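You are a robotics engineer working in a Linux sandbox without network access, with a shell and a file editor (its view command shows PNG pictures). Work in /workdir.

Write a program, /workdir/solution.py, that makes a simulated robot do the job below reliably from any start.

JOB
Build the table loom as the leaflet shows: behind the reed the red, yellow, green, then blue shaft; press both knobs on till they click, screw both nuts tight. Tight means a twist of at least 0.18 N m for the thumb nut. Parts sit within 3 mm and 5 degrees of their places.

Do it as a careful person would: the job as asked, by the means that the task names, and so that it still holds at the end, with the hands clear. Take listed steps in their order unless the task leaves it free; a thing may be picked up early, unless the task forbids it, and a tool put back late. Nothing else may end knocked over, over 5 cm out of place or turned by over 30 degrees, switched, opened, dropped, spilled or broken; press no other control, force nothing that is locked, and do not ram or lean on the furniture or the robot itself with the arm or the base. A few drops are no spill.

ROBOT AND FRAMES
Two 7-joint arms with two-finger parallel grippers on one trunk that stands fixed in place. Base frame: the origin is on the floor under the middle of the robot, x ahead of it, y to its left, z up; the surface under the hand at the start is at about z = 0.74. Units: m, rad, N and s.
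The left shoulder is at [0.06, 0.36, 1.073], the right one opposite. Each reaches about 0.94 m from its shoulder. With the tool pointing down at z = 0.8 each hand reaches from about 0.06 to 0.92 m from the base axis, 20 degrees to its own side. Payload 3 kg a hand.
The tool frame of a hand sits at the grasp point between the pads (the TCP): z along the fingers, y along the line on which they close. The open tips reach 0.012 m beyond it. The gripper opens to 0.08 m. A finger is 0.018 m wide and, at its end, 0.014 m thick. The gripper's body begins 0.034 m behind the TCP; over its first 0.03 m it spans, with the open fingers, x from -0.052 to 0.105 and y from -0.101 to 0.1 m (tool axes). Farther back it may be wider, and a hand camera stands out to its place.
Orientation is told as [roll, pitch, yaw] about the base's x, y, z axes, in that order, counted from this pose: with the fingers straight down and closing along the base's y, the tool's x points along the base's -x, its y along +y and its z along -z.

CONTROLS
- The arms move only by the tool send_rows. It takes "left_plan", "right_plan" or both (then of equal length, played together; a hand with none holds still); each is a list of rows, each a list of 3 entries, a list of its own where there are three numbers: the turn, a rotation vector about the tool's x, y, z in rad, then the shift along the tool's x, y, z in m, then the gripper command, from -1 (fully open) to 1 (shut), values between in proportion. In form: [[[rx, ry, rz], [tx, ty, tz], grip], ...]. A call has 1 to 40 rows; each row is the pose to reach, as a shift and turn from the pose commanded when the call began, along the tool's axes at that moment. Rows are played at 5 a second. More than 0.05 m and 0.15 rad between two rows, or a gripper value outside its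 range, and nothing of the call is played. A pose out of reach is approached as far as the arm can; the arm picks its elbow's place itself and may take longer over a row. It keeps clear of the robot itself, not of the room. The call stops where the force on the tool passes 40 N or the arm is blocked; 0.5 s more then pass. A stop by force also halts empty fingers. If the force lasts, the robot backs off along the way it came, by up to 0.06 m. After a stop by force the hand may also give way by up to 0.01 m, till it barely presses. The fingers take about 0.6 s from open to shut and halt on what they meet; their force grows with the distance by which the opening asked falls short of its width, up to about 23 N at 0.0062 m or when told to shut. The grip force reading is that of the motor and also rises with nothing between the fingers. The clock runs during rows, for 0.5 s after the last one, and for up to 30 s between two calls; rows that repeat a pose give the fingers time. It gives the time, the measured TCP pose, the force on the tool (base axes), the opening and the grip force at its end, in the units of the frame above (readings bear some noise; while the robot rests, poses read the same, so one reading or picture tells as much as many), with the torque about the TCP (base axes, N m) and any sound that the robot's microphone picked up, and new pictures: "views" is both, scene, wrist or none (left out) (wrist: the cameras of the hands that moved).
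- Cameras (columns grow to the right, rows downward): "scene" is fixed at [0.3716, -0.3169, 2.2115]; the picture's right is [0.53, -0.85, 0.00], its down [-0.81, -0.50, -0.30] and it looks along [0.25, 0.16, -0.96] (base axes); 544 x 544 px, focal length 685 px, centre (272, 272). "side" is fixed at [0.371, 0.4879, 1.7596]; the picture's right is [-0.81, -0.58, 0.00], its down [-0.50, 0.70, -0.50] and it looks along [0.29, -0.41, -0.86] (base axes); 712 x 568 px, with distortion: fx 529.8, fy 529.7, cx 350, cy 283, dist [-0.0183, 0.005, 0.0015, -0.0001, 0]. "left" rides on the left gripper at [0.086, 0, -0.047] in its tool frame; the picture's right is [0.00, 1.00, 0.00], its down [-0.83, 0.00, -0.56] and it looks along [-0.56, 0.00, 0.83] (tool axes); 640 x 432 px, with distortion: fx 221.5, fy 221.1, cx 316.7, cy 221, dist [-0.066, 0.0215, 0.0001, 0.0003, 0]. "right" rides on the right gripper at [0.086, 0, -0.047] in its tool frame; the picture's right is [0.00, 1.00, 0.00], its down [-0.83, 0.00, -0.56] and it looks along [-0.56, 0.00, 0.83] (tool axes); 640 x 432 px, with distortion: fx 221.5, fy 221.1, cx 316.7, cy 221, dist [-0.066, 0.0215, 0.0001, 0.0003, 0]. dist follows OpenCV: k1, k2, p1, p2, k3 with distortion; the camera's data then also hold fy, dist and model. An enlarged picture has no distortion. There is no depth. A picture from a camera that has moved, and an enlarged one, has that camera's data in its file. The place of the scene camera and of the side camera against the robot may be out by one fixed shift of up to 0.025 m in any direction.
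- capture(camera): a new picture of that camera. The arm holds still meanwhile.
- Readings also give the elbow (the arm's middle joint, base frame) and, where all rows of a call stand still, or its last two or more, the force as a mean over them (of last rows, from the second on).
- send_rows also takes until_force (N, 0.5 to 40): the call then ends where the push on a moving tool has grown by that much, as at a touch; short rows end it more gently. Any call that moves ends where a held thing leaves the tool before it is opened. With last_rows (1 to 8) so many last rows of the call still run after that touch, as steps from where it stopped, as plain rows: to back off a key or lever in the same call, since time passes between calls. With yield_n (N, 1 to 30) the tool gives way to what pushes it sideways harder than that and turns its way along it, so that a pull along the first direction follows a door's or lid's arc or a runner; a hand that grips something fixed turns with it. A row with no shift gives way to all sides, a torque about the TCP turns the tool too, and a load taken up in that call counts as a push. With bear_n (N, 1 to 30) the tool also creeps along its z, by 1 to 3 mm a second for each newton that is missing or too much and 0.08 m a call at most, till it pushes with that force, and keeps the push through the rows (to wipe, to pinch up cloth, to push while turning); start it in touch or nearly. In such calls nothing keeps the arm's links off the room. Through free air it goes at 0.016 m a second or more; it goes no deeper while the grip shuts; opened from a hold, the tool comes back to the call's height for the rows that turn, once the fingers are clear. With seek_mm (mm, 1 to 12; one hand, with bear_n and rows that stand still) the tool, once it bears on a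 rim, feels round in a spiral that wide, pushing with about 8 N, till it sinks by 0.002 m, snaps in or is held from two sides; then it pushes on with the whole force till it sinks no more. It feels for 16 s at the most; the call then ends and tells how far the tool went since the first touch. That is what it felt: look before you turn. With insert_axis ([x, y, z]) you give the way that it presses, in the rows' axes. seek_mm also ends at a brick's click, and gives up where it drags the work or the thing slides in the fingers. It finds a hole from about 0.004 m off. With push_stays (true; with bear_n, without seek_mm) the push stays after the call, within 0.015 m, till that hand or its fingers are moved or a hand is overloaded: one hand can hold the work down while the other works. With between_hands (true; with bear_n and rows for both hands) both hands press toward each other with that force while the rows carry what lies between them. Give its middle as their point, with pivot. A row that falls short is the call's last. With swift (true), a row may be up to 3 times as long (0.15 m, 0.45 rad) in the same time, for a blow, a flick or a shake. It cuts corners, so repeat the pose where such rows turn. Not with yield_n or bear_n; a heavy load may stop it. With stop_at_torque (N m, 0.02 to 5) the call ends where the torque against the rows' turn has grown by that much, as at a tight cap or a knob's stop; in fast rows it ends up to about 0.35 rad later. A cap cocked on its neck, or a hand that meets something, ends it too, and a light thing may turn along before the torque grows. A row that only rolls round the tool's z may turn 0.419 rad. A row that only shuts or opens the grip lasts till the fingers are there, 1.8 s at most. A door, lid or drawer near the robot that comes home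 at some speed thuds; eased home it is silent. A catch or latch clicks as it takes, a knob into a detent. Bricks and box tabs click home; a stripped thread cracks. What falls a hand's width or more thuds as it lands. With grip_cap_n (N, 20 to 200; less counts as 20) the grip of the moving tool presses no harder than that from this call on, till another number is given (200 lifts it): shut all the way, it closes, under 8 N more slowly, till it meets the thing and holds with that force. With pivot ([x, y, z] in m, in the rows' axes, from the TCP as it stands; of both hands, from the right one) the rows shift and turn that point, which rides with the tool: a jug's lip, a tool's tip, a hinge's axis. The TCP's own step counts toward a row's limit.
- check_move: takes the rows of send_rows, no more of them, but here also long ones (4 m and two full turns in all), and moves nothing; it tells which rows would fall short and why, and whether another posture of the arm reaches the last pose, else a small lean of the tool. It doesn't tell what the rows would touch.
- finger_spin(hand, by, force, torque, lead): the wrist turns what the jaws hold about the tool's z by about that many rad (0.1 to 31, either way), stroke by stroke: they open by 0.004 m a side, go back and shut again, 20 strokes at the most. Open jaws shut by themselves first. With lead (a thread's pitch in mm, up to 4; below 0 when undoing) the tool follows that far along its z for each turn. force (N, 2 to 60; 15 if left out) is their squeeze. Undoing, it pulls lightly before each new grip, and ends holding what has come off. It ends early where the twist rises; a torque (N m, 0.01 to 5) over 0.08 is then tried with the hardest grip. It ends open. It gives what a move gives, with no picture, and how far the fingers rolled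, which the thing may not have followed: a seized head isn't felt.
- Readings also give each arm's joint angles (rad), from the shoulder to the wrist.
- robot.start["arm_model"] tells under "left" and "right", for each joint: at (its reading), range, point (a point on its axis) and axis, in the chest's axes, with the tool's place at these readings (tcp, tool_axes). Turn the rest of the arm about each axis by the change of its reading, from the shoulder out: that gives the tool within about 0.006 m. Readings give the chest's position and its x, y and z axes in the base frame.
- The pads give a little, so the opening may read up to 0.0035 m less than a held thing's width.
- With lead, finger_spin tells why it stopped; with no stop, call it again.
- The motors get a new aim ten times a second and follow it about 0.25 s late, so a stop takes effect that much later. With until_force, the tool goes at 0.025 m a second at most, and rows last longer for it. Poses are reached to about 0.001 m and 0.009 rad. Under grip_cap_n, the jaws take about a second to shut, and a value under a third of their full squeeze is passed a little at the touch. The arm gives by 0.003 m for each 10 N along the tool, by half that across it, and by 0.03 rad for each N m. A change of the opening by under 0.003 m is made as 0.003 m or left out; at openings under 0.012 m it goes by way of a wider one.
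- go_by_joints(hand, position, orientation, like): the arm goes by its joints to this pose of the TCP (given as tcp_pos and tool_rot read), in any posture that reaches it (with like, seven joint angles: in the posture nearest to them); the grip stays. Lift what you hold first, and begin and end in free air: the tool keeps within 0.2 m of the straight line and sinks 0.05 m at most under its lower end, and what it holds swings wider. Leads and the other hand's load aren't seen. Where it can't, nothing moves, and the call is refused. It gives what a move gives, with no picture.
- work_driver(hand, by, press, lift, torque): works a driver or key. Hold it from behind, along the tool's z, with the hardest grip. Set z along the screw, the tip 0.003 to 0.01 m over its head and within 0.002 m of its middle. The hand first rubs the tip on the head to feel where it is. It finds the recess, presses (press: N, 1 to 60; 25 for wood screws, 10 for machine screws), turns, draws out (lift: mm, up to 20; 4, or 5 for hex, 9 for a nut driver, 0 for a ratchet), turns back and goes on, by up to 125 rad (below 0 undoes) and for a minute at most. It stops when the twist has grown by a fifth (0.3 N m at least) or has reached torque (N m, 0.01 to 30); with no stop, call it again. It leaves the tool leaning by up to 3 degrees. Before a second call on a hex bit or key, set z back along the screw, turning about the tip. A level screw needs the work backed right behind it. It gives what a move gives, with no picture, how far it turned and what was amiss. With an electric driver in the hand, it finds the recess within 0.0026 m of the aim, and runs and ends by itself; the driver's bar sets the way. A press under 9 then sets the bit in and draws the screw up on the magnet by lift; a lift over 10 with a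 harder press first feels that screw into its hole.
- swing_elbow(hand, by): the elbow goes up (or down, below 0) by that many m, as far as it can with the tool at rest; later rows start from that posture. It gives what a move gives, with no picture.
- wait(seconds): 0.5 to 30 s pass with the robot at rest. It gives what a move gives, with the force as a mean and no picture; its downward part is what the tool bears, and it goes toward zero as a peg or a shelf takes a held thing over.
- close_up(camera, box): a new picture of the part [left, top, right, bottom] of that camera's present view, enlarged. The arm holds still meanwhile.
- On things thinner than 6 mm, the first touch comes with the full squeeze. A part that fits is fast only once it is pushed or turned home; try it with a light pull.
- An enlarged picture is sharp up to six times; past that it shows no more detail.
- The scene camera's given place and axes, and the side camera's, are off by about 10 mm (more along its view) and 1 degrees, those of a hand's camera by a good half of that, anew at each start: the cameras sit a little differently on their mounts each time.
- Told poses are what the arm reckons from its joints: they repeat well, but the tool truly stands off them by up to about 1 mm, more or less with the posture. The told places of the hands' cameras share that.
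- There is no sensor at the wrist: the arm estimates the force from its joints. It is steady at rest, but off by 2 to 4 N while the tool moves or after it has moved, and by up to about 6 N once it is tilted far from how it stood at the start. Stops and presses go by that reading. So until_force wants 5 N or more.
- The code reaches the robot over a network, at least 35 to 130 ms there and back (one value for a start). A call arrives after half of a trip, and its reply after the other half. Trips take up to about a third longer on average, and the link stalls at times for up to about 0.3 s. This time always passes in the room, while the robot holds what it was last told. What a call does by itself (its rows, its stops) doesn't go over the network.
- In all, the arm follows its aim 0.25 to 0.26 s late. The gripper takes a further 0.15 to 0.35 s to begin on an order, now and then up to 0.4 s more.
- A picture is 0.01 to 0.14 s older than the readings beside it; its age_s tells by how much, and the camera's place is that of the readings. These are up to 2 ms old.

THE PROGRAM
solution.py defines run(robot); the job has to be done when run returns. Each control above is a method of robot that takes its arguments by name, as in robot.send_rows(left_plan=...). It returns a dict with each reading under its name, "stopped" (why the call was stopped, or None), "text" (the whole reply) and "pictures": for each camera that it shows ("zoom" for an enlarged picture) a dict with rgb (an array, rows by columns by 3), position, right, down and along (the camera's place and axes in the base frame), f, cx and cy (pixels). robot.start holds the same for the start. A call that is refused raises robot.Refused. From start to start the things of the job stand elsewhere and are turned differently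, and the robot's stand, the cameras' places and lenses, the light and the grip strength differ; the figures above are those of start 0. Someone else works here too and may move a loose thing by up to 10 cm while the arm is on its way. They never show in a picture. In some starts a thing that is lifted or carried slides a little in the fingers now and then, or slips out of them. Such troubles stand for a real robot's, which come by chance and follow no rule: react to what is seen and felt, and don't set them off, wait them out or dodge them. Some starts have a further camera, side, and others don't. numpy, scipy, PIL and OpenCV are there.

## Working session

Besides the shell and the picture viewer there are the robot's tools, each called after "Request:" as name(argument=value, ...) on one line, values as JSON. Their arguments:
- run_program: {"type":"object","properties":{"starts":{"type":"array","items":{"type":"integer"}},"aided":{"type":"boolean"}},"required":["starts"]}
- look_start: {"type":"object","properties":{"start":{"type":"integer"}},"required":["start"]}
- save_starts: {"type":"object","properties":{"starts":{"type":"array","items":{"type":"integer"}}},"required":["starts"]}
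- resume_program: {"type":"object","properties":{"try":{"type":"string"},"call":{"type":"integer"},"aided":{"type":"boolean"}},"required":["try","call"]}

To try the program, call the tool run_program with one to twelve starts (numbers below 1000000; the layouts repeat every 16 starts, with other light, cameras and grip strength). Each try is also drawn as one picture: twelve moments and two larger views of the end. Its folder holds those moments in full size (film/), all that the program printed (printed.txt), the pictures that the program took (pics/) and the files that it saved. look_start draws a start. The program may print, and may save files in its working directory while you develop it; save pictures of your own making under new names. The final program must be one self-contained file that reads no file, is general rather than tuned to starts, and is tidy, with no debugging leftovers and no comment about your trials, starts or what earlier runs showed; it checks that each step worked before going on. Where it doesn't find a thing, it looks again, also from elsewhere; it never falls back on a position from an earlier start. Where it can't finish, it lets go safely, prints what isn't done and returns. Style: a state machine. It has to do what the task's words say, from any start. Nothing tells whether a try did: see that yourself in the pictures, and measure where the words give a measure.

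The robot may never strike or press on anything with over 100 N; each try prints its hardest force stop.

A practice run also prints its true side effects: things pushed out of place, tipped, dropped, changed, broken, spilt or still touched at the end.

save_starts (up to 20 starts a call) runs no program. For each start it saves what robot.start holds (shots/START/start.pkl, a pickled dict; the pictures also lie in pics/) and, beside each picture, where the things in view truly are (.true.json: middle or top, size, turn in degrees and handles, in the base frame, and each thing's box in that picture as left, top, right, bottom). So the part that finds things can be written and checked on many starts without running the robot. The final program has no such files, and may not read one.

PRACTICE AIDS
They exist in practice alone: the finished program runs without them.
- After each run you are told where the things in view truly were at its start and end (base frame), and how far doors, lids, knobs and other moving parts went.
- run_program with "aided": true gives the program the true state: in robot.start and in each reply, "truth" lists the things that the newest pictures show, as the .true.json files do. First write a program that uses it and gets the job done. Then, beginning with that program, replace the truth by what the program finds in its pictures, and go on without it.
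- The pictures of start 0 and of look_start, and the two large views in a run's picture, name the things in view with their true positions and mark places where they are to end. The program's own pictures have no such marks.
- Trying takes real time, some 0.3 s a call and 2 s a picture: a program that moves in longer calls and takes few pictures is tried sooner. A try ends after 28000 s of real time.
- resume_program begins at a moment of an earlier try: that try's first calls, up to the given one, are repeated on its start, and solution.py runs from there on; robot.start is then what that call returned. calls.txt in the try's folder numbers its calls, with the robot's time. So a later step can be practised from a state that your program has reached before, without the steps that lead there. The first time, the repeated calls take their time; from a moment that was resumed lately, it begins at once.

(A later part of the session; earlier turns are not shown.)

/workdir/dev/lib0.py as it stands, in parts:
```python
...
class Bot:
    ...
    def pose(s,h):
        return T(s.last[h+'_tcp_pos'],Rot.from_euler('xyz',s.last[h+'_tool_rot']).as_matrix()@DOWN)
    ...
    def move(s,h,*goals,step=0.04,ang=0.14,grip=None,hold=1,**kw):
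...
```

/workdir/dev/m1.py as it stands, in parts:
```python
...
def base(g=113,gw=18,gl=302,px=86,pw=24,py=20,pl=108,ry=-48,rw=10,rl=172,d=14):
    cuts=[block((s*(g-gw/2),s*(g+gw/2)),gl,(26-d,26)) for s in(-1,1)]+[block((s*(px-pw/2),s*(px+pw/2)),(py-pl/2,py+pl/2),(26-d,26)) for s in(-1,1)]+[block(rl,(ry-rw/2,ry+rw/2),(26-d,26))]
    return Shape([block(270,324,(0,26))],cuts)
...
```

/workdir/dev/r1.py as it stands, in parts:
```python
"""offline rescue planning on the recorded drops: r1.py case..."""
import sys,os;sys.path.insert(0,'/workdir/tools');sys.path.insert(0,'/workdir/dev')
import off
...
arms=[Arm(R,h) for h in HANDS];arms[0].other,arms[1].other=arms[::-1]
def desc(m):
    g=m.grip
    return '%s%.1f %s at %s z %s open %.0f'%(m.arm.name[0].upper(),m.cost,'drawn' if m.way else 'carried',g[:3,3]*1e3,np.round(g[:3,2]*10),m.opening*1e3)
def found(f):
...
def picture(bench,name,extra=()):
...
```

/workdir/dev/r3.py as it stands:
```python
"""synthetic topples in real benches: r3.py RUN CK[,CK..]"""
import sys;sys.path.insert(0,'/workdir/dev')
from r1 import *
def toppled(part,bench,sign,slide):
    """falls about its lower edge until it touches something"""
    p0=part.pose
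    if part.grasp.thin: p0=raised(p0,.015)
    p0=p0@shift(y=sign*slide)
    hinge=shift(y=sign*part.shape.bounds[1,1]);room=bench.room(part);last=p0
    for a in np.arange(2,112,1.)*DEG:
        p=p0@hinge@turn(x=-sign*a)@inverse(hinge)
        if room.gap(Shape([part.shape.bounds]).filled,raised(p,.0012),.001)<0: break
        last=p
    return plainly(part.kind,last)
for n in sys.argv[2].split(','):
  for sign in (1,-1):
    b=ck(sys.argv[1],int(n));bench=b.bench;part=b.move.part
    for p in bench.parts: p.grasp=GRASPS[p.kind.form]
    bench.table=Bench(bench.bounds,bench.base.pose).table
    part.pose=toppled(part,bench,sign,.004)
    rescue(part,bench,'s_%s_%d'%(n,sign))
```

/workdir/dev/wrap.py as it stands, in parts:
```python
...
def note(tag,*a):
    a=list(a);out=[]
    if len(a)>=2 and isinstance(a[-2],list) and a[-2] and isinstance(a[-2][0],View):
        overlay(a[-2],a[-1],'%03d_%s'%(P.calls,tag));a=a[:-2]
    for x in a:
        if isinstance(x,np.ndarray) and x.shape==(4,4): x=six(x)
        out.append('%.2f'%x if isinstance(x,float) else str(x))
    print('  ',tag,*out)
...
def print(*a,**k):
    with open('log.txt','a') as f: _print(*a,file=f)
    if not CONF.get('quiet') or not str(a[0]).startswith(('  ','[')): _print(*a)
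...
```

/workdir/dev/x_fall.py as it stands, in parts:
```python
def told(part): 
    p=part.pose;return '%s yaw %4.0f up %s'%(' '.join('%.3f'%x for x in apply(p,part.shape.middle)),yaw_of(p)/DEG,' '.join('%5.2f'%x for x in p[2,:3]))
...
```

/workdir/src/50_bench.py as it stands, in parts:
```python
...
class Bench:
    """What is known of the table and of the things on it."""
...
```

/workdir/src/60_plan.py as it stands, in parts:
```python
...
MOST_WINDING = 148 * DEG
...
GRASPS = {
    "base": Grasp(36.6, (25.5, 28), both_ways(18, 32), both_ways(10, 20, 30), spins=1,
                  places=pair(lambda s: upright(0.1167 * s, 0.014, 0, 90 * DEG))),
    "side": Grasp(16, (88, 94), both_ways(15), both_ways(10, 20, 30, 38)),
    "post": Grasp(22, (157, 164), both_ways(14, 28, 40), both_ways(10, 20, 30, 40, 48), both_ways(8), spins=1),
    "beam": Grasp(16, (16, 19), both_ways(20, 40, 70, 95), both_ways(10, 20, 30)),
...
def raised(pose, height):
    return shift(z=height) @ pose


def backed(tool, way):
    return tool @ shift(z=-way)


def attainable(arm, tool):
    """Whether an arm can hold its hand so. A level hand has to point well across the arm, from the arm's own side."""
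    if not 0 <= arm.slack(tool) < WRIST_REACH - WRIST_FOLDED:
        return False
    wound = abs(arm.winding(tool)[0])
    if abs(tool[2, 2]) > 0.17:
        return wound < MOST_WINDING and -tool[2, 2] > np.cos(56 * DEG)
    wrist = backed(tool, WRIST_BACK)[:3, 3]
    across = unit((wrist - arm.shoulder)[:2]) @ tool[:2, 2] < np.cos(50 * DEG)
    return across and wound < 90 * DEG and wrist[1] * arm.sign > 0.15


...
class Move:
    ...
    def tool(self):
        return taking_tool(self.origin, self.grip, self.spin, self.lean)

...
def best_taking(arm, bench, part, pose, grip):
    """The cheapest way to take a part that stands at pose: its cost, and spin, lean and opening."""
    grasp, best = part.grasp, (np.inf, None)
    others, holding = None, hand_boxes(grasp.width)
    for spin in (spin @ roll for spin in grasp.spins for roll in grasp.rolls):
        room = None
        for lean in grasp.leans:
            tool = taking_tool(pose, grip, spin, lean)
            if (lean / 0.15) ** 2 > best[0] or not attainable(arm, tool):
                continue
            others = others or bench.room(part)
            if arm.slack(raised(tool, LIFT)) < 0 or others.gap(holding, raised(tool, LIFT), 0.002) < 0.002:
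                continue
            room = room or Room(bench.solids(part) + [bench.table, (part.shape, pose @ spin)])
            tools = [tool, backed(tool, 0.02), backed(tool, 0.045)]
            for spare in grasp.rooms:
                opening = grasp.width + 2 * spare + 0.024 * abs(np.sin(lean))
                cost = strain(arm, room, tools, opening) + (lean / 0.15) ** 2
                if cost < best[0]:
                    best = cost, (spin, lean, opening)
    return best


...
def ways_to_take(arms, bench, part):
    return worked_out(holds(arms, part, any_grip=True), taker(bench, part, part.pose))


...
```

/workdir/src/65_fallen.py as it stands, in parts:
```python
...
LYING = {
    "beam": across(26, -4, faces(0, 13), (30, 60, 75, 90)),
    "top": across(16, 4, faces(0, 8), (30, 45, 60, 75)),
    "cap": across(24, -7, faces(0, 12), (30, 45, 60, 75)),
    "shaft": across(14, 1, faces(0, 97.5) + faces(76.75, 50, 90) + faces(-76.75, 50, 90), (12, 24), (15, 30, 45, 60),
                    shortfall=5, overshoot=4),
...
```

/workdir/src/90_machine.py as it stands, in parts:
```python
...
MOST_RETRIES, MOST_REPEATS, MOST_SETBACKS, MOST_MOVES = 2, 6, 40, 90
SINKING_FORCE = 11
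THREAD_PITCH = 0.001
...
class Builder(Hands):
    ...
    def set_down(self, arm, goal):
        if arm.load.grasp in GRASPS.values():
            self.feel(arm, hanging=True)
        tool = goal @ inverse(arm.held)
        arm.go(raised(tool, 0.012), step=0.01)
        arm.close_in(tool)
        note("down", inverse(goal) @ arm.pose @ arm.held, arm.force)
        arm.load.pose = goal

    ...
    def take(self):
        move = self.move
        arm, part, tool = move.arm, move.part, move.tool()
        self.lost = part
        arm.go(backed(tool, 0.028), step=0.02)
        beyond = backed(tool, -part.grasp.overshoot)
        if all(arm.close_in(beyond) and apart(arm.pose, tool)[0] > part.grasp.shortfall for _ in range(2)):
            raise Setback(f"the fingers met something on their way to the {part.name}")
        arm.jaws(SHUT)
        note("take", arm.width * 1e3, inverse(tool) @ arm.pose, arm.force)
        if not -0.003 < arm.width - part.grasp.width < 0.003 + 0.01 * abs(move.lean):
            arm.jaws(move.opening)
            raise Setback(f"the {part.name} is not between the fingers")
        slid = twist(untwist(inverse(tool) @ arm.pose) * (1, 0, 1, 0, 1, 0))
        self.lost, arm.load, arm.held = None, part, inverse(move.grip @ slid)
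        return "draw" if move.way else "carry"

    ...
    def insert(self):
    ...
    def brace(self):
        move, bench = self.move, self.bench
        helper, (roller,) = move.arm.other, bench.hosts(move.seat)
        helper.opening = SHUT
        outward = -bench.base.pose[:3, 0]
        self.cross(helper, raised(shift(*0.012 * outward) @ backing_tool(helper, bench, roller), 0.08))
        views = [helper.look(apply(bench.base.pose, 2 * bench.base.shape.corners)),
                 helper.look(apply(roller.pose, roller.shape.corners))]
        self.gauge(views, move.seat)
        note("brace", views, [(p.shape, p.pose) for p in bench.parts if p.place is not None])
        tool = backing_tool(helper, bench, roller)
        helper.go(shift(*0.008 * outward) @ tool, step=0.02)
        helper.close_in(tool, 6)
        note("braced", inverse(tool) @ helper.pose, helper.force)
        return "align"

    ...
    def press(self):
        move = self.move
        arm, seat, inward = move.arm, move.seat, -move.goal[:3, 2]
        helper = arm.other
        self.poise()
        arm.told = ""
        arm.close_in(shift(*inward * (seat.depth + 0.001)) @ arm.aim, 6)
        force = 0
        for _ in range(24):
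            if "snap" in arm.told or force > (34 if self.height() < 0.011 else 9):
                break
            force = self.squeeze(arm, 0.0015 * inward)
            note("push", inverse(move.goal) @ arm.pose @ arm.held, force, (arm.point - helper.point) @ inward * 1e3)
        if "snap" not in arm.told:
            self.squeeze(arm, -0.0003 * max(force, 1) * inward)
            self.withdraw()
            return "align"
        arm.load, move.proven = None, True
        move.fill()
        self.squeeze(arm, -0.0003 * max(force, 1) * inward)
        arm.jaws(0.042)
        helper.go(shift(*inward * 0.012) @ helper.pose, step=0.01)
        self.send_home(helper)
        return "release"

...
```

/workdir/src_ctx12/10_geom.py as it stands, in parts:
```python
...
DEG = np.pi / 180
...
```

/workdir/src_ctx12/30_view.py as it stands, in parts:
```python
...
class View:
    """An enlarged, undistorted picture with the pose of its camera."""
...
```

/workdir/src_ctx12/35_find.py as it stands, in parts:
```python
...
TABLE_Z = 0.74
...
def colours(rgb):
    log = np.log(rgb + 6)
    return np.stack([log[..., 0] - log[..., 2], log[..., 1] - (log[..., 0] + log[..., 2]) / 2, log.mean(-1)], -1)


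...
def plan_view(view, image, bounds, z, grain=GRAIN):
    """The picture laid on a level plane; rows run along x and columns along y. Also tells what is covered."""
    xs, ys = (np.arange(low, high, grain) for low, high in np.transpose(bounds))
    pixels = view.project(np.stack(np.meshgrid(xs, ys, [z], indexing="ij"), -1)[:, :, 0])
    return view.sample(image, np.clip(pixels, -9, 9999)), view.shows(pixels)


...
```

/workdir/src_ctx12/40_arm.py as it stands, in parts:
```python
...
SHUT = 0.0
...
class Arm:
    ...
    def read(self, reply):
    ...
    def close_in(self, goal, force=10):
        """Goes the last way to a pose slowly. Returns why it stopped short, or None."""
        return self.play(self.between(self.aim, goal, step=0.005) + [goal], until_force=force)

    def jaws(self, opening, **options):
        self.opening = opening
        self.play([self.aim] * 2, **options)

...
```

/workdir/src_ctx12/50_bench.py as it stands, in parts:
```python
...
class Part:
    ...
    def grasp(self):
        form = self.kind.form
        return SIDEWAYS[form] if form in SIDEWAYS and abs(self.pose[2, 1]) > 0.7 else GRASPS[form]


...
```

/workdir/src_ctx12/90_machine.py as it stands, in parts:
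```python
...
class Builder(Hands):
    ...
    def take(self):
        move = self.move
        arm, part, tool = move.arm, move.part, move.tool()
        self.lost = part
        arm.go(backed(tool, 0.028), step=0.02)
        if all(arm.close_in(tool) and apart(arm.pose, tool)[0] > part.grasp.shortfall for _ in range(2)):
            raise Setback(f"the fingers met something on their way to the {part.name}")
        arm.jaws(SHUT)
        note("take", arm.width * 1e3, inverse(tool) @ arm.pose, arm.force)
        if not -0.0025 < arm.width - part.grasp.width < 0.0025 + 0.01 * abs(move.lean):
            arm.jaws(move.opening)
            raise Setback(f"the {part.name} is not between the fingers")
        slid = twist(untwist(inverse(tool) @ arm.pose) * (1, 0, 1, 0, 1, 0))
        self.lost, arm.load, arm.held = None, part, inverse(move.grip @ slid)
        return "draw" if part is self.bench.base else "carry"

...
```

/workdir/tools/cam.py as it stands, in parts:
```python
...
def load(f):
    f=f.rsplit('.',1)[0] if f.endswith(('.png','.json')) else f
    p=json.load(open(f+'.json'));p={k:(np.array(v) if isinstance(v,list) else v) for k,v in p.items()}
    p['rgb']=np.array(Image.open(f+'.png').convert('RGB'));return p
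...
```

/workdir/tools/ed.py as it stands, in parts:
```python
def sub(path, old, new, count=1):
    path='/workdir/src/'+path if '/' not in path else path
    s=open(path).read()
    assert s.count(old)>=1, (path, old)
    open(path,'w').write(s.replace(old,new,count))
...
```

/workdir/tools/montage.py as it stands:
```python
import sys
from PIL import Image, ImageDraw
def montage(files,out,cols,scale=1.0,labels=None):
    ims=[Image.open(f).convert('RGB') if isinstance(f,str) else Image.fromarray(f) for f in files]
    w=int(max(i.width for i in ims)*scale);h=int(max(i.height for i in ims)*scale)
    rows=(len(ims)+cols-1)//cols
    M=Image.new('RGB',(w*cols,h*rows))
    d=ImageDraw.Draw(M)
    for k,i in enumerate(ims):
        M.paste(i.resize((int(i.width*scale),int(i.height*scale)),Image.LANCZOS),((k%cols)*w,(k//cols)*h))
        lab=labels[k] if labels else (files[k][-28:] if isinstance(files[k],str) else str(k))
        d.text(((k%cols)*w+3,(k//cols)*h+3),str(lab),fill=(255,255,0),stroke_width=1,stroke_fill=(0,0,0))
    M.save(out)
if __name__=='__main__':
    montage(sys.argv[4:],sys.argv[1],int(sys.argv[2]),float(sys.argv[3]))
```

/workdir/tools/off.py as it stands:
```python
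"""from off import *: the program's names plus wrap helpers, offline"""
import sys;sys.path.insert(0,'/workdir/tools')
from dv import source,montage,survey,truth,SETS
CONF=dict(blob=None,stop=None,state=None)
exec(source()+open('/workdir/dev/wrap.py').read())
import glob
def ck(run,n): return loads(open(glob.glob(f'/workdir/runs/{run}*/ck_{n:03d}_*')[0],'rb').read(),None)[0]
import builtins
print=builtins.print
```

```bash
cd /workdir && python - <<'EOF'
import sys;sys.path.insert(0,'/workdir/tools')
from ed import *
f='90_machine.py'
sub(f,'''        beyond = backed(tool, -part.grasp.overshoot)
        if all(arm.close_in(beyond) and apart''','''        if all(arm.close_in(tool) and apart''')
sub(f,'''        arm.jaws(SHUT)
        note("take"''','''        if part.grasp.overshoot:
            arm.close_in(backed(tool, -part.grasp.overshoot), TOUCH)
        arm.jaws(SHUT)
        note("take"''')
sub(f,'''        arm.close_in(tool)
        note("down"''','''        arm.close_in(raised(tool, -0.004), TOUCH)
        note("down"''')
sub(f,'SINKING_FORCE = 11','TOUCH, SINKING_FORCE = 6, 11')
sub(f,'helper.close_in(tool, 6)','helper.close_in(tool, TOUCH)')
sub(f,'@ arm.aim, 6)','@ arm.aim, TOUCH)')
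f='60_plan.py'
sub(f,'''    if abs(tool[2, 2]) > 0.17:
        return wound < MOST_WINDING and -tool[2, 2] > np.cos(56 * DEG)''','''    if abs(tool[2, 2]) > 0.17:
        return wound < MOST_WINDING and steep(tool)''')
sub(f,'def attainable(','''def steep(tool):
    return -tool[2, 2] > np.cos(56 * DEG)


def attainable(''')
sub(f,'best[0] or not attainable(arm, tool):','best[0] or not steep(tool) or not attainable(arm, tool):')
EOF
cat > dev/r4.py <<'EOF'
import sys;sys.path.insert(0,'/workdir/dev')
from r1 import *
src=open('/workdir/dev/r3.py').read();exec(src[src.index('def toppled'):src.index('for n in')])
b=ck(sys.argv[1],int(sys.argv[2]));bench=b.bench;part=b.move.part
for p in bench.parts: p.grasp=GRASPS[p.kind.form]
bench.table=Bench(bench.bounds,bench.base.pose).table
part.pose=toppled(part,bench,int(sys.argv[3]),.004);part.grasp=LYING[part.kind.form]
print(d3.told(part.shape,part.pose))
tk=ways_to_take(arms,bench,part)
for c,a,g,w in tk[:14]: print('%.1f'%c,a.name,g[:3,3]*1e3,g[:3,2]*10,'open %.0f'%(w[2]*1e3))
print(len(tk));picture(bench,'m',[((part.shape,part.pose),(255,0,0))])
EOF
export OMP_NUM_THREADS=1; python dev/r4.py 046_start1010 179 1;python dev/r4.py 046_start1010 104 -1;python dev/r4.py 046_start1010 120 1; python dev/r4.py 046_start1010 112 1
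```

```text
0.846 -0.438 0.764 yaw   90 up  0.00 -1.00  0.00
0.3 right [  0. -13. 127.] [ 0. 10. -0.] open 32
0.3 right [ 12. -13. 127.] [ 0. 10. -0.] open 32
0.3 right [-12. -13. 127.] [ 0. 10. -0.] open 32
0.6 right [ 79.4 -13.   94.5] [ 0. 10. -0.] open 32
0.7 right [ -5.6 -14.9 127. ] [-2.6  9.7 -0. ] open 32
0.7 right [-79.4 -13.   94.5] [ 0. 10. -0.] open 26
0.7 right [-79.4 -14.9 100.9] [-0.   9.7 -2.6] open 26
0.7 right [  0. -13. 127.] [ 0. 10. -0.] open 32
0.7 right [-79.4 -14.9  88.9] [-0.   9.7 -2.6] open 26
0.7 right [-12. -13. 127.] [ 0. 10. -0.] open 32
0.7 right [-17.6 -14.9 127. ] [-2.6  9.7 -0. ] open 32
0.7 right [  5.6 -14.9 127. ] [ 2.6  9.7 -0. ] open 32
0.7 right [  6.4 -14.9 127. ] [-2.6  9.7 -0. ] open 32
0.7 right [ 17.6 -14.9 127. ] [ 2.6  9.7 -0. ] open 32
62
0.860 -0.439 0.810 yaw   90 up -0.00  0.33  0.95
4.6 right [76.8 15.8 76.1] [ 0.  -7.1 -7.1] open 32
4.9 right [-76.8  15.8  76.1] [ 0.  -7.1 -7.1] open 32
6.2 right [76.8 14.8 79.9] [ 0.  -5.  -8.7] open 26
6.2 right [76.8 14.8 67.9] [ 0.  -5.  -8.7] open 32
6.3 right [-76.8  14.8  67.9] [ 0.  -5.  -8.7] open 32
6.3 right [-76.8  14.8  79.9] [ 0.  -5.  -8.7] open 26
6.7 right [76.8 14.8 67.9] [ 0.  -5.  -8.7] open 32
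6.7 right [76.8 14.8 79.9] [ 0.  -5.  -8.7] open 26
7.2 right [-76.8  14.8  67.9] [ 0.  -5.  -8.7] open 32
7.3 right [-76.8  14.8  79.9] [ 0.  -5.  -8.7] open 26
9.7 right [76.8 15.8 64.1] [ 0.  -7.1 -7.1] open 32
9.8 right [76.8 14.8 55.9] [ 0.  -5.  -8.7] open 32
10.1 right [-76.8  15.8  64.1] [ 0.  -7.1 -7.1] open 32
10.2 right [-76.8  14.8  55.9] [ 0.  -5.  -8.7] open 32
16
0.840 -0.439 0.800 yaw   90 up -0.00 -0.68  0.73
4.0 right [ 76.8 -15.8  76.1] [-0.   7.1 -7.1] open 32
4.3 right [ 76.8 -15.8  64.1] [-0.   7.1 -7.1] open 32
5.0 right [-76.8 -15.8  76.1] [-0.   7.1 -7.1] open 32
5.2 right [ 76.8 -15.8  52.1] [-0.   7.1 -7.1] open 32
6.1 right [-76.8 -14.8  67.9] [-0.   5.  -8.7] open 32
6.2 right [ 76.8 -14.8  67.9] [-0.   5.  -8.7] open 32
6.2 right [ 76.8 -14.8  55.9] [-0.   5.  -8.7] open 32
6.2 right [-76.8 -14.8  55.9] [-0.   5.  -8.7] open 32
6.2 right [ 76.8 -14.8  43.9] [-0.   5.  -8.7] open 32
6.3 right [-76.8 -14.8  43.9] [-0.   5.  -8.7] open 32
6.4 right [-76.8 -14.8  79.9] [-0.   5.  -8.7] open 26
6.4 right [ 76.8 -14.8  79.9] [-0.   5.  -8.7] open 32
7.0 right [ 76.8 -14.8  79.9] [-0.   5.  -8.7] open 32
7.1 right [ 76.8 -14.8  67.9] [-0.   5.  -8.7] open 32
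18
0.696 -0.443 0.760 yaw   90 up  0.00 -1.00  0.00
0.1 right [-76.8 -13.   50. ] [ 0. 10. -0.] open 32
0.1 right [-76.8 -13.   62. ] [ 0. 10. -0.] open 32
0.1 right [-76.8 -13.   38. ] [ 0. 10. -0.] open 32
0.1 right [  0.  -13.   97.5] [ 0. 10. -0.] open 32
0.1 right [ 12.  -13.   97.5] [ 0. 10. -0.] open 32
0.1 right [-12.  -13.   97.5] [ 0. 10. -0.] open 32
0.2 right [ 24.  -13.   97.5] [ 0. 10. -0.] open 32
0.2 right [-24.  -13.   97.5] [ 0. 10. -0.] open 32
0.2 right [-76.8 -13.   74. ] [ 0. 10. -0.] open 32
0.5 right [-12.  -13.   97.5] [ 0. 10. -0.] open 32
0.5 right [  0.  -13.   97.5] [ 0. 10. -0.] open 32
0.5 right [-76.8 -14.9  44.4] [-0.   9.7 -2.6] open 32
0.5 right [-76.8 -14.9  55.6] [0.  9.7 2.6] open 32
0.5 right [-24.  -13.   97.5] [ 0. 10. -0.] open 32
71
```

View /workdir/tmp/m.png

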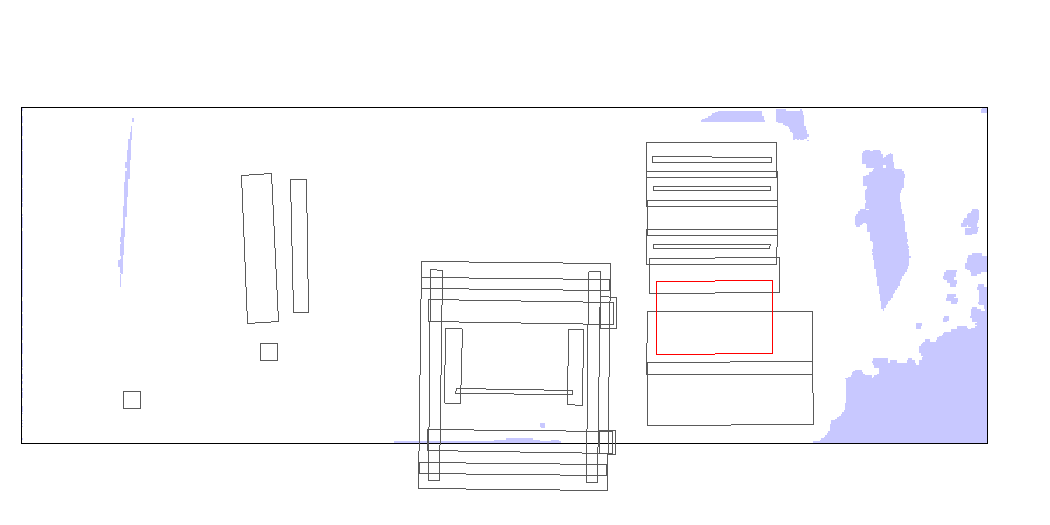

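```bash
cd /workdir && grep -n -A22 "^def bare\|^def likeness\|^def table_bounds\|^PAINTS" src/3*.py | cut -d- -f3- | cut -c1-140; ls runs/046_start1010/ov_*stock*
```

```text
src/35_find.py:7:PAINTS = {
    "table": ((0.0, 0.0, -0.05), (0.10, 0.05, 0.30)),
    "pine": ((0.68, 0.07, 0.43), (0.30, 0.10, 0.27)),
    "cherry": ((1.08, -0.01, 0.10), (0.25, 0.10, 0.27)),
    "walnut": ((0.88, -0.03, -0.16), (0.25, 0.10, 0.27)),
    "cream": ((0.37, 0.02, 0.60), (0.15, 0.08, 0.22)),
    "black": ((0.26, -0.02, -0.30), (0.07, 0.05, 0.40)),
    "brass": ((1.05, 0.20, 0.15), (0.40, 0.11, 0.50)),
    "red": ((1.20, -0.40, -0.15), (0.35, 0.15, 0.35)),
    "yellow": ((1.25, 0.36, 0.30), (0.35, 0.12, 0.35)),
    "green": ((0.30, 0.40, -0.13), (0.25, 0.15, 0.35)),
    "blue": ((-0.55, -0.16, -0.10), (0.20, 0.10, 0.35)),
}


class Kind:
    """A sort of part: its solid, its colour, and the face (in mm) that it shows from above."""

    def __init__(self, shape, paint, face, rest=0, count=1, flips=False):
        self.shape, self.paint, self.count, self.flips = SHAPES[shape], paint, count, flips
        self.form = shape
        self.rest = TABLE_Z + rest * MM
        length, width, self.height = np.array(face) * MM

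src/35_find.py:69:def likeness(view, paint, rgb):
    middle, scatter = np.array(PAINTS[paint])
    return np.exp(-0.5 * np.sum(((colours(rgb) - view.white - middle) / scatter) ** 2, -1))


def plan_view(view, image, bounds, z, grain=GRAIN):
    """The picture laid on a level plane; rows run along x and columns along y. Also tells what is covered."""
    xs, ys = (np.arange(low, high, grain) for low, high in np.transpose(bounds))
    pixels = view.project(np.stack(np.meshgrid(xs, ys, [z], indexing="ij"), -1)[:, :, 0])
    return view.sample(image, np.clip(pixels, -9, 9999)), view.shows(pixels)


src/35_find.py:81:def bare(views, bounds, z, grain=GRAIN):
    """Where some picture looks through the level z onto the bare table."""
    maps = []
    for view in views:
        table = cv2.erode((likeness(view, "table", view.tone ** 2 - 8) > 0.3).astype(np.uint8), np.ones((5, 5)))
        table, covered = plan_view(view, table, bounds, z, grain)
        maps.append((table > 0) & covered)
    return np.any(maps, 0)


def propose(view, kind, wide, room, most=4):
    """Upright poses at which the picture shows something like the kind's top face, within the room of a map."""
    tone, covered = plan_view(view, view.tone, wide, kind.rest + kind.height)
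    paint = np.minimum(1.6 * likeness(view, kind.paint, tone ** 2 - 8), 1) * covered * room - 0.5 * ~room
    tone = cv2.GaussianBlur(tone, (0, 0), 0.6)
    slopes = np.stack(np.gradient(tone, axis=(0, 1)), -1) * covered[..., None, None]
    seeds = cv2.dilate((paint > 0.3).astype(np.uint8), np.ones((7, 7) if kind.round else (1, 1)))
    rim = int(kind.margin / GRAIN)
    seeds = np.argwhere(seeds[rim:-rim, rim:-rim]) + rim
    if not len(seeds):
        return []
    yaws = np.zeros(1) if kind.round else np.arange(0, np.pi, min(0.06, 0.003 / np.abs(kind.rim).max()))
    turns = np.array([[np.cos(yaws), np.sin(yaws)], [-np.sin(yaws), np.cos(yaws)]]).transpose(2, 0, 1)

src/35_find.py:229:def table_bounds(views):
    """The near and far corner of the table top, as far as the hands can work on it."""
    area, grain = np.array([(0.2, -1.3), (FARTHEST, 1.3)]), 0.004
    top = cv2.morphologyEx(bare(views, area, TABLE_Z, grain).astype(np.uint8), cv2.MORPH_OPEN, np.ones((3, 3)))
    _, labels, sizes, _ = cv2.connectedComponentsWithStats(cv2.dilate(top, np.ones((9, 9))))
    top = (top > 0) & (labels == 1 + sizes[1:, cv2.CC_STAT_AREA].argmax())
    front = int(np.median(top.argmax(0)[top.any(0)]))
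    strip = np.flatnonzero(top[front:front + 25].mean(0) > 0.4)
    return area[0] + grain * np.array([(front, strip[0]), (np.flatnonzero(top.any(1))[-1], strip[-1])])


runs/046_start1010/ov_050_stock.jpg
```

```bash
cd /workdir && cat > dev/r5.py <<'EOF'
import sys;sys.path.insert(0,'/workdir/dev')
from r1 import *
fs=[]
for r in sorted(glob.glob('/workdir/runs/04[3-9]*')):
    try: b=ck(os.path.basename(r),2)
    except Exception as e: continue
    if b.bench: picture(b.bench,'f_'+os.path.basename(r));fs.append('/workdir/tmp/f_'+os.path.basename(r)+'.png')
os.system('python /workdir/tools/montage.py /workdir/tmp/m.png 3 0.5 '+' '.join(fs))
EOF
python dev/r5.py
```

```text
(no output)
```

View /workdir/tmp/m.png

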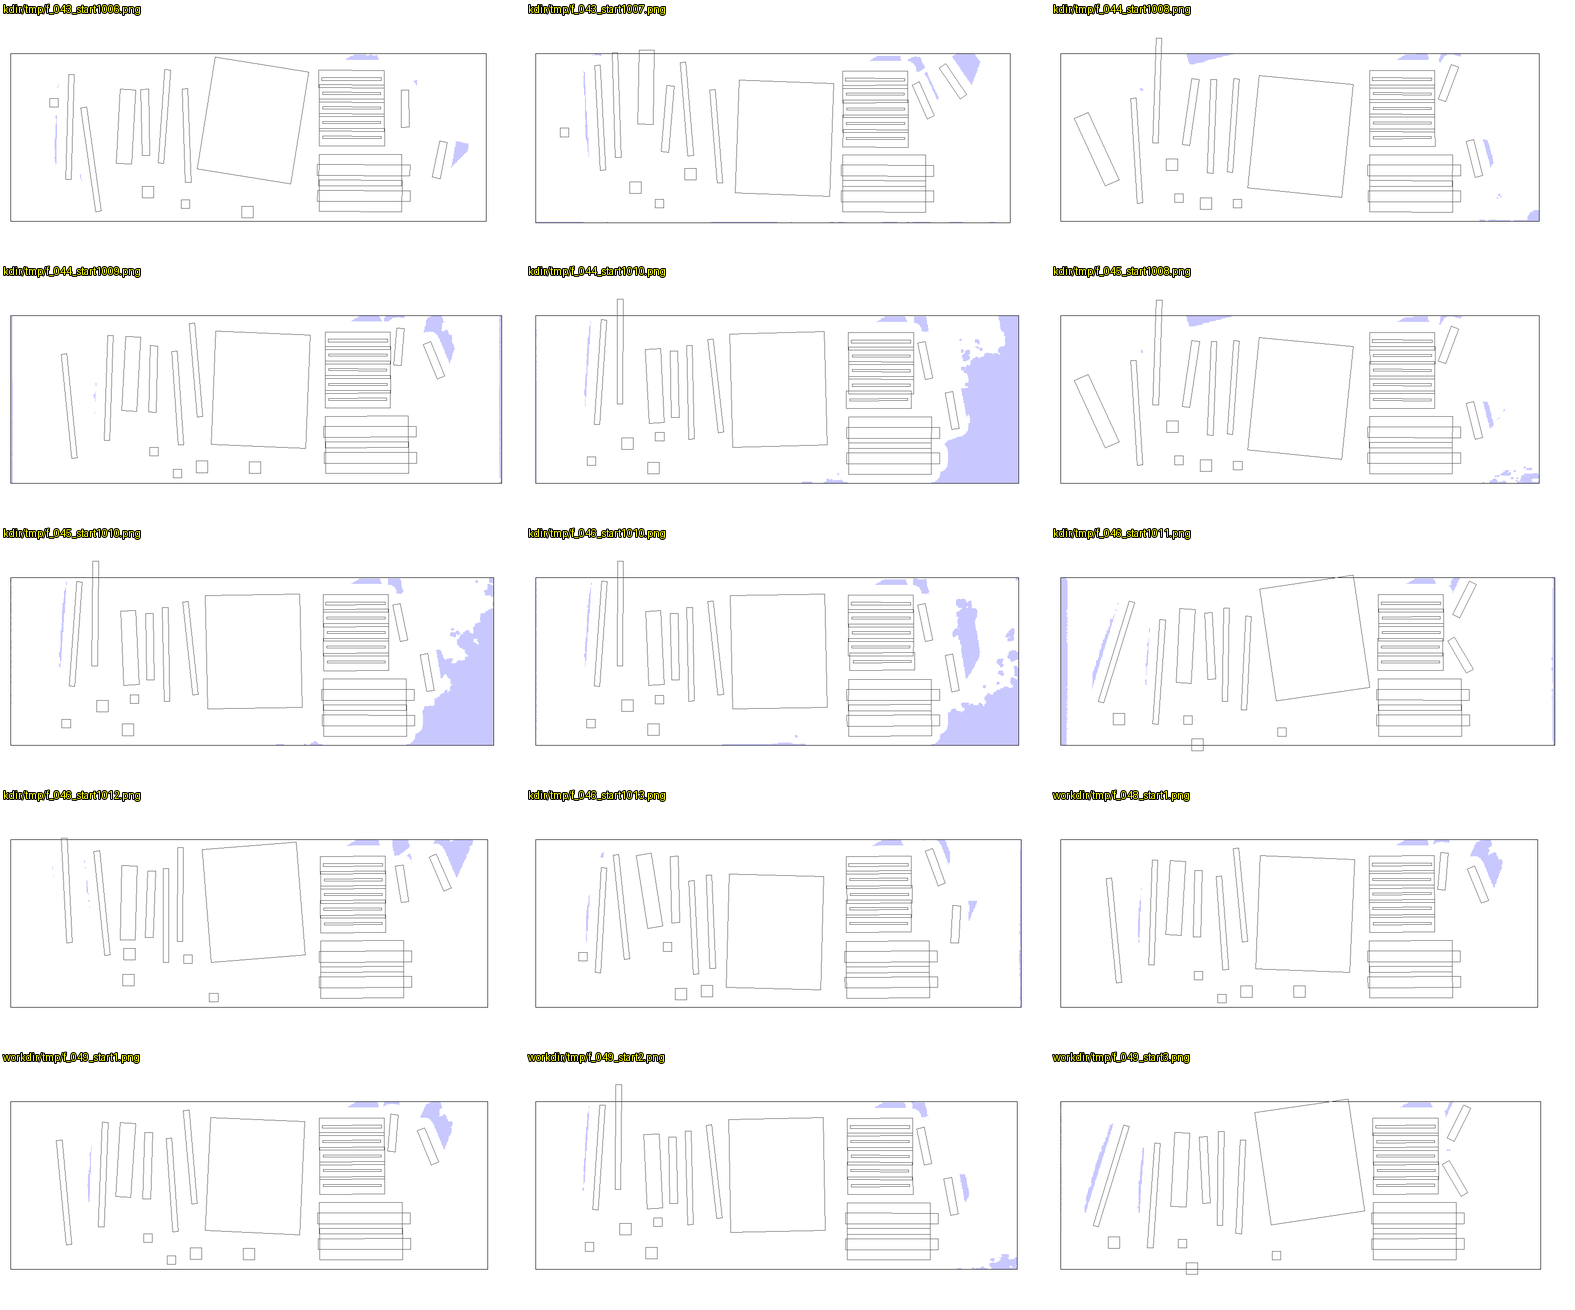

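```bash
cd /workdir && ls runs/046_start1010/pics | head -40 | tr '\n' ' '; grep -n -B1 -A12 "^def colours\|^def table_white" src/3*.py | cut -d- -f3-
```

```text
000_left.json 000_left.png 000_right.json 000_right.png 000_scene.json 000_scene.png 000_side.json 000_side.png 002_zoom.json 002_zoom.png 003_zoom.json 003_zoom.png 006_zoom.json 006_zoom.png 007_zoom.json 007_zoom.png 011_zoom.json 011_zoom.png 013_zoom.json 013_zoom.png 016_zoom.json 016_zoom.png 018_zoom.json 018_zoom.png 026_zoom.json 026_zoom.png 029_zoom.json 029_zoom.png 031_zoom.json 031_zoom.png 034_zoom.json 034_zoom.png 037_zoom.json 037_zoom.png 040_zoom.json 040_zoom.png 044_zoom.json 044_zoom.png 050_zoom.json 050_zoom.png 
src/35_find.py:64:def colours(rgb):
    log = np.log(rgb + 6)
    return np.stack([log[..., 0] - log[..., 2], log[..., 1] - (log[..., 0] + log[..., 2]) / 2, log.mean(-1)], -1)


def likeness(view, paint, rgb):
    middle, scatter = np.array(PAINTS[paint])
    return np.exp(-0.5 * np.sum(((colours(rgb) - view.white - middle) / scatter) ** 2, -1))


def plan_view(view, image, bounds, z, grain=GRAIN):
    """The picture laid on a level plane; rows run along x and columns along y. Also tells what is covered."""
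    xs, ys = (np.arange(low, high, grain) for low, high in np.transpose(bounds))


src/35_find.py:221:def table_white(view):
    """The colour of the table top, which is the bluest large thing under the camera."""
    below = view.pose[:2, 3]
    rgb, covered = plan_view(view, view.rgb, [below + (0.03, -0.45), below + (0.45, 0.45)], TABLE_Z, 0.01)
    found = colours(rgb[covered])
    return np.median(found[found[:, 0] < np.percentile(found[:, 0], 40)], 0)


def table_bounds(views):
    """The near and far corner of the table top, as far as the hands can work on it."""
    area, grain = np.array([(0.2, -1.3), (FARTHEST, 1.3)]), 0.004
    top = cv2.morphologyEx(bare(views, area, TABLE_Z, grain).astype(np.uint8), cv2.MORPH_OPEN, np.ones((3, 3)))
    _, labels, sizes, _ = cv2.connectedComponentsWithStats(cv2.dilate(top, np.ones((9, 9))))
```

View /workdir/runs/046_start1010/ov_050_stock.jpg

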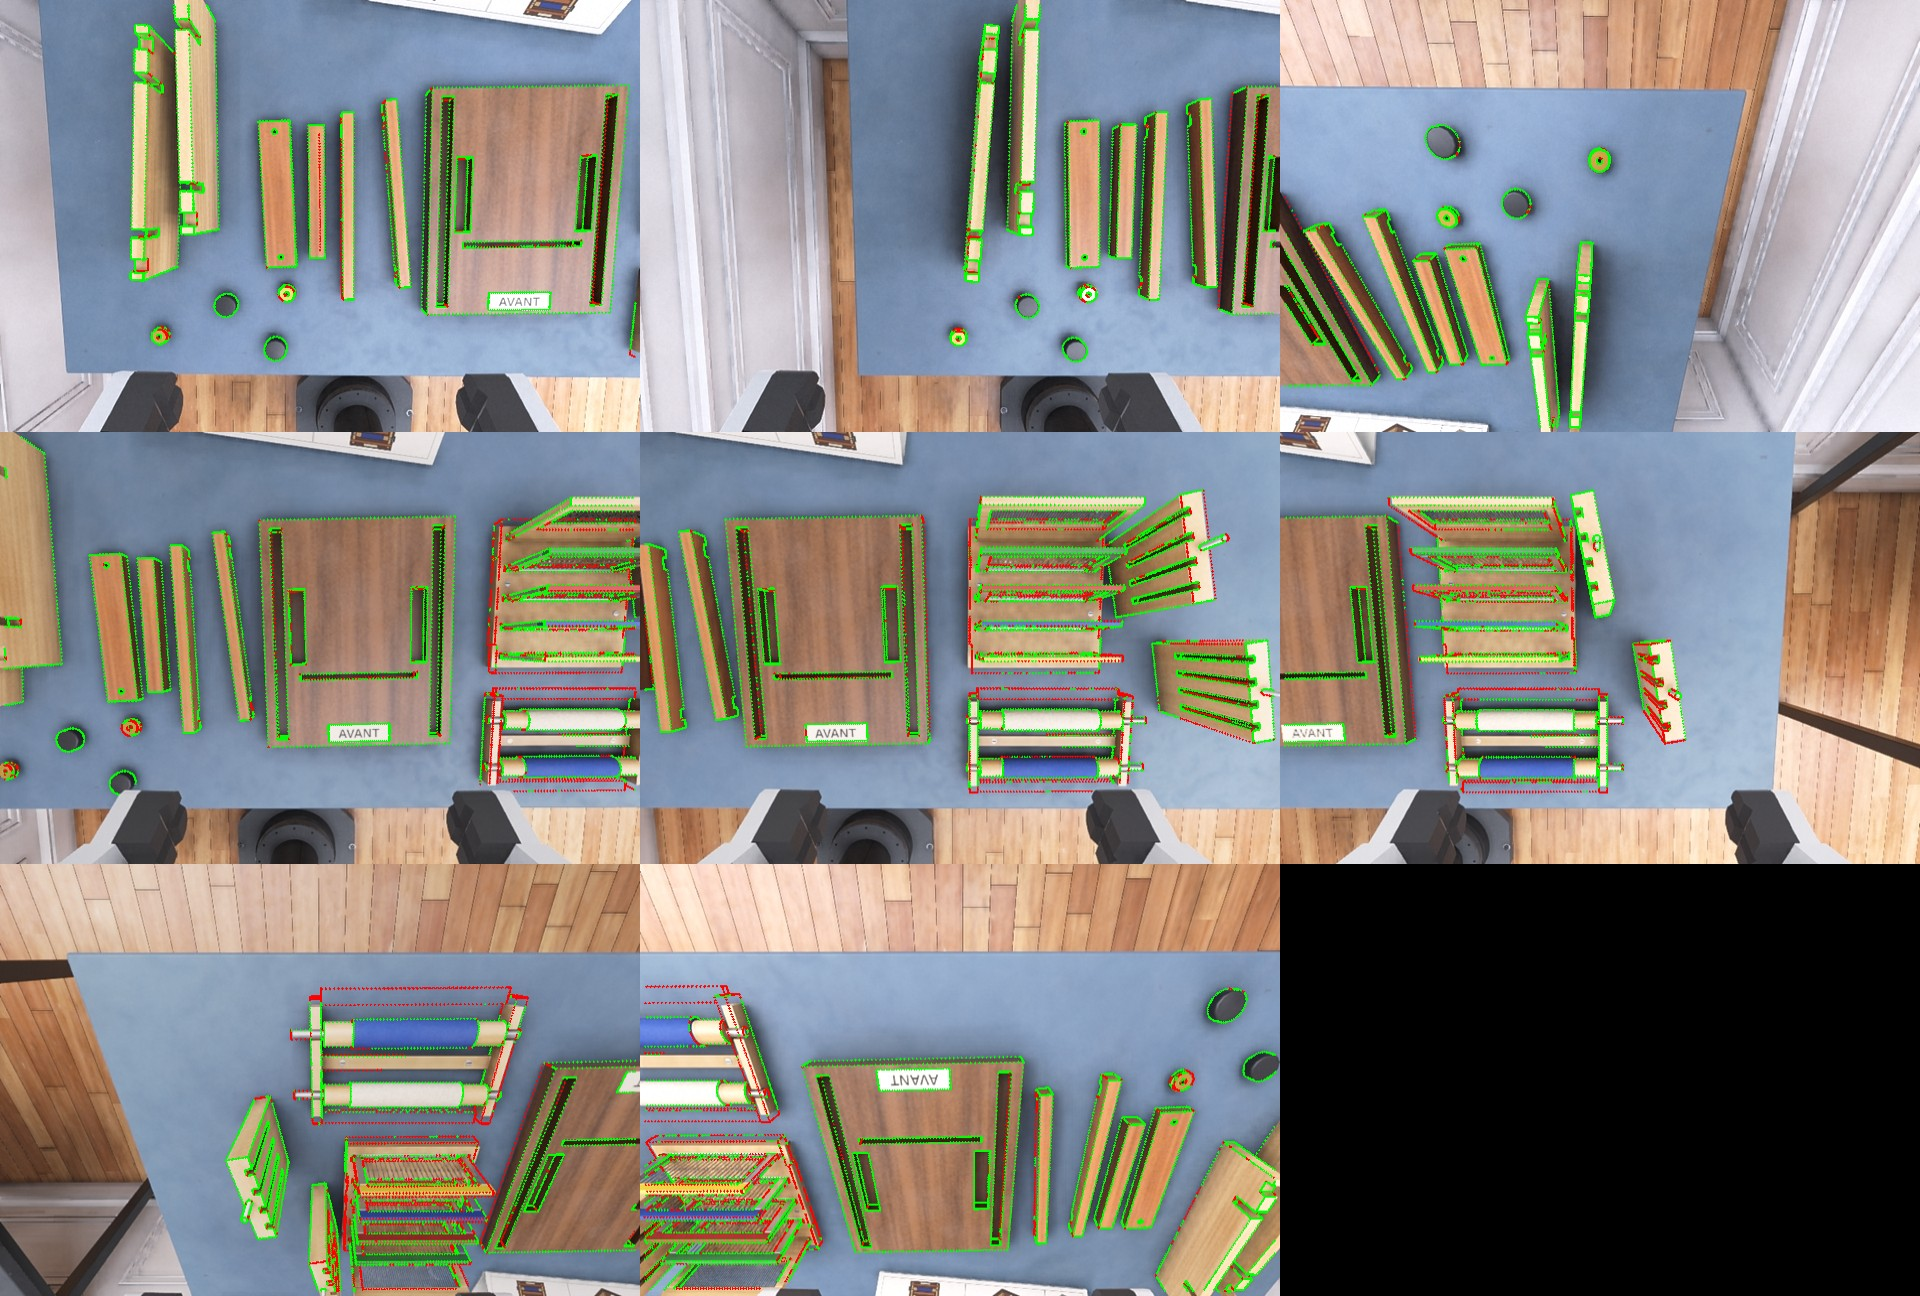

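```bash
cd /workdir && cat > dev/r6.py <<'EOF'
import sys;sys.path.insert(0,'/workdir/dev')
from r1 import *
import json
for r in ('044_start1010','046_start1010','045_start1008','049_start2','046_start1013'):
    b=ck(r,2);arm=b.arms[1];out=[]
    for f in sorted(glob.glob(f'/workdir/runs/{r}/pics/0[0-4]*_zoom.json')):
        j=json.load(open(f));j['rgb']=np.array(Image.open(f[:-4]+'png').convert('RGB'))
        v=View(j,arm.mount)
        if v.pose[1,3]>-.2: continue
        y=b.bench.bounds[0,1]
        rgb,cov=plan_view(v,v.rgb,[(.53,y+.01),(.58,y+.08)],TABLE_Z,.005)
        if cov.mean()>.8: out.append(np.round(np.median(colours(rgb[cov]),0)-arm.white,2).tolist())
    print(r,np.round(arm.white,2).tolist(),out)
EOF
python dev/r6.py
```

```text
044_start1010 [-0.33000001311302185, -0.019999999552965164, 4.699999809265137] [[0.029999999329447746, 0.0, 0.3499999940395355], [0.11999999731779099, 0.019999999552965164, 0.5099999904632568]]
046_start1010 [-0.3199999928474426, -0.019999999552965164, 4.699999809265137] [[0.019999999552965164, 0.0, 0.3400000035762787]]
045_start1008 [-0.25, 0.009999999776482582, 4.75] [[0.009999999776482582, -0.0, 0.2800000011920929]]
049_start2 [-0.25999999046325684, 0.019999999552965164, 4.630000114440918] []
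046_start1013 [-0.14000000059604645, -0.029999999329447746, 4.610000133514404] [[0.009999999776482582, 0.0, 0.36000001430511475]]
```

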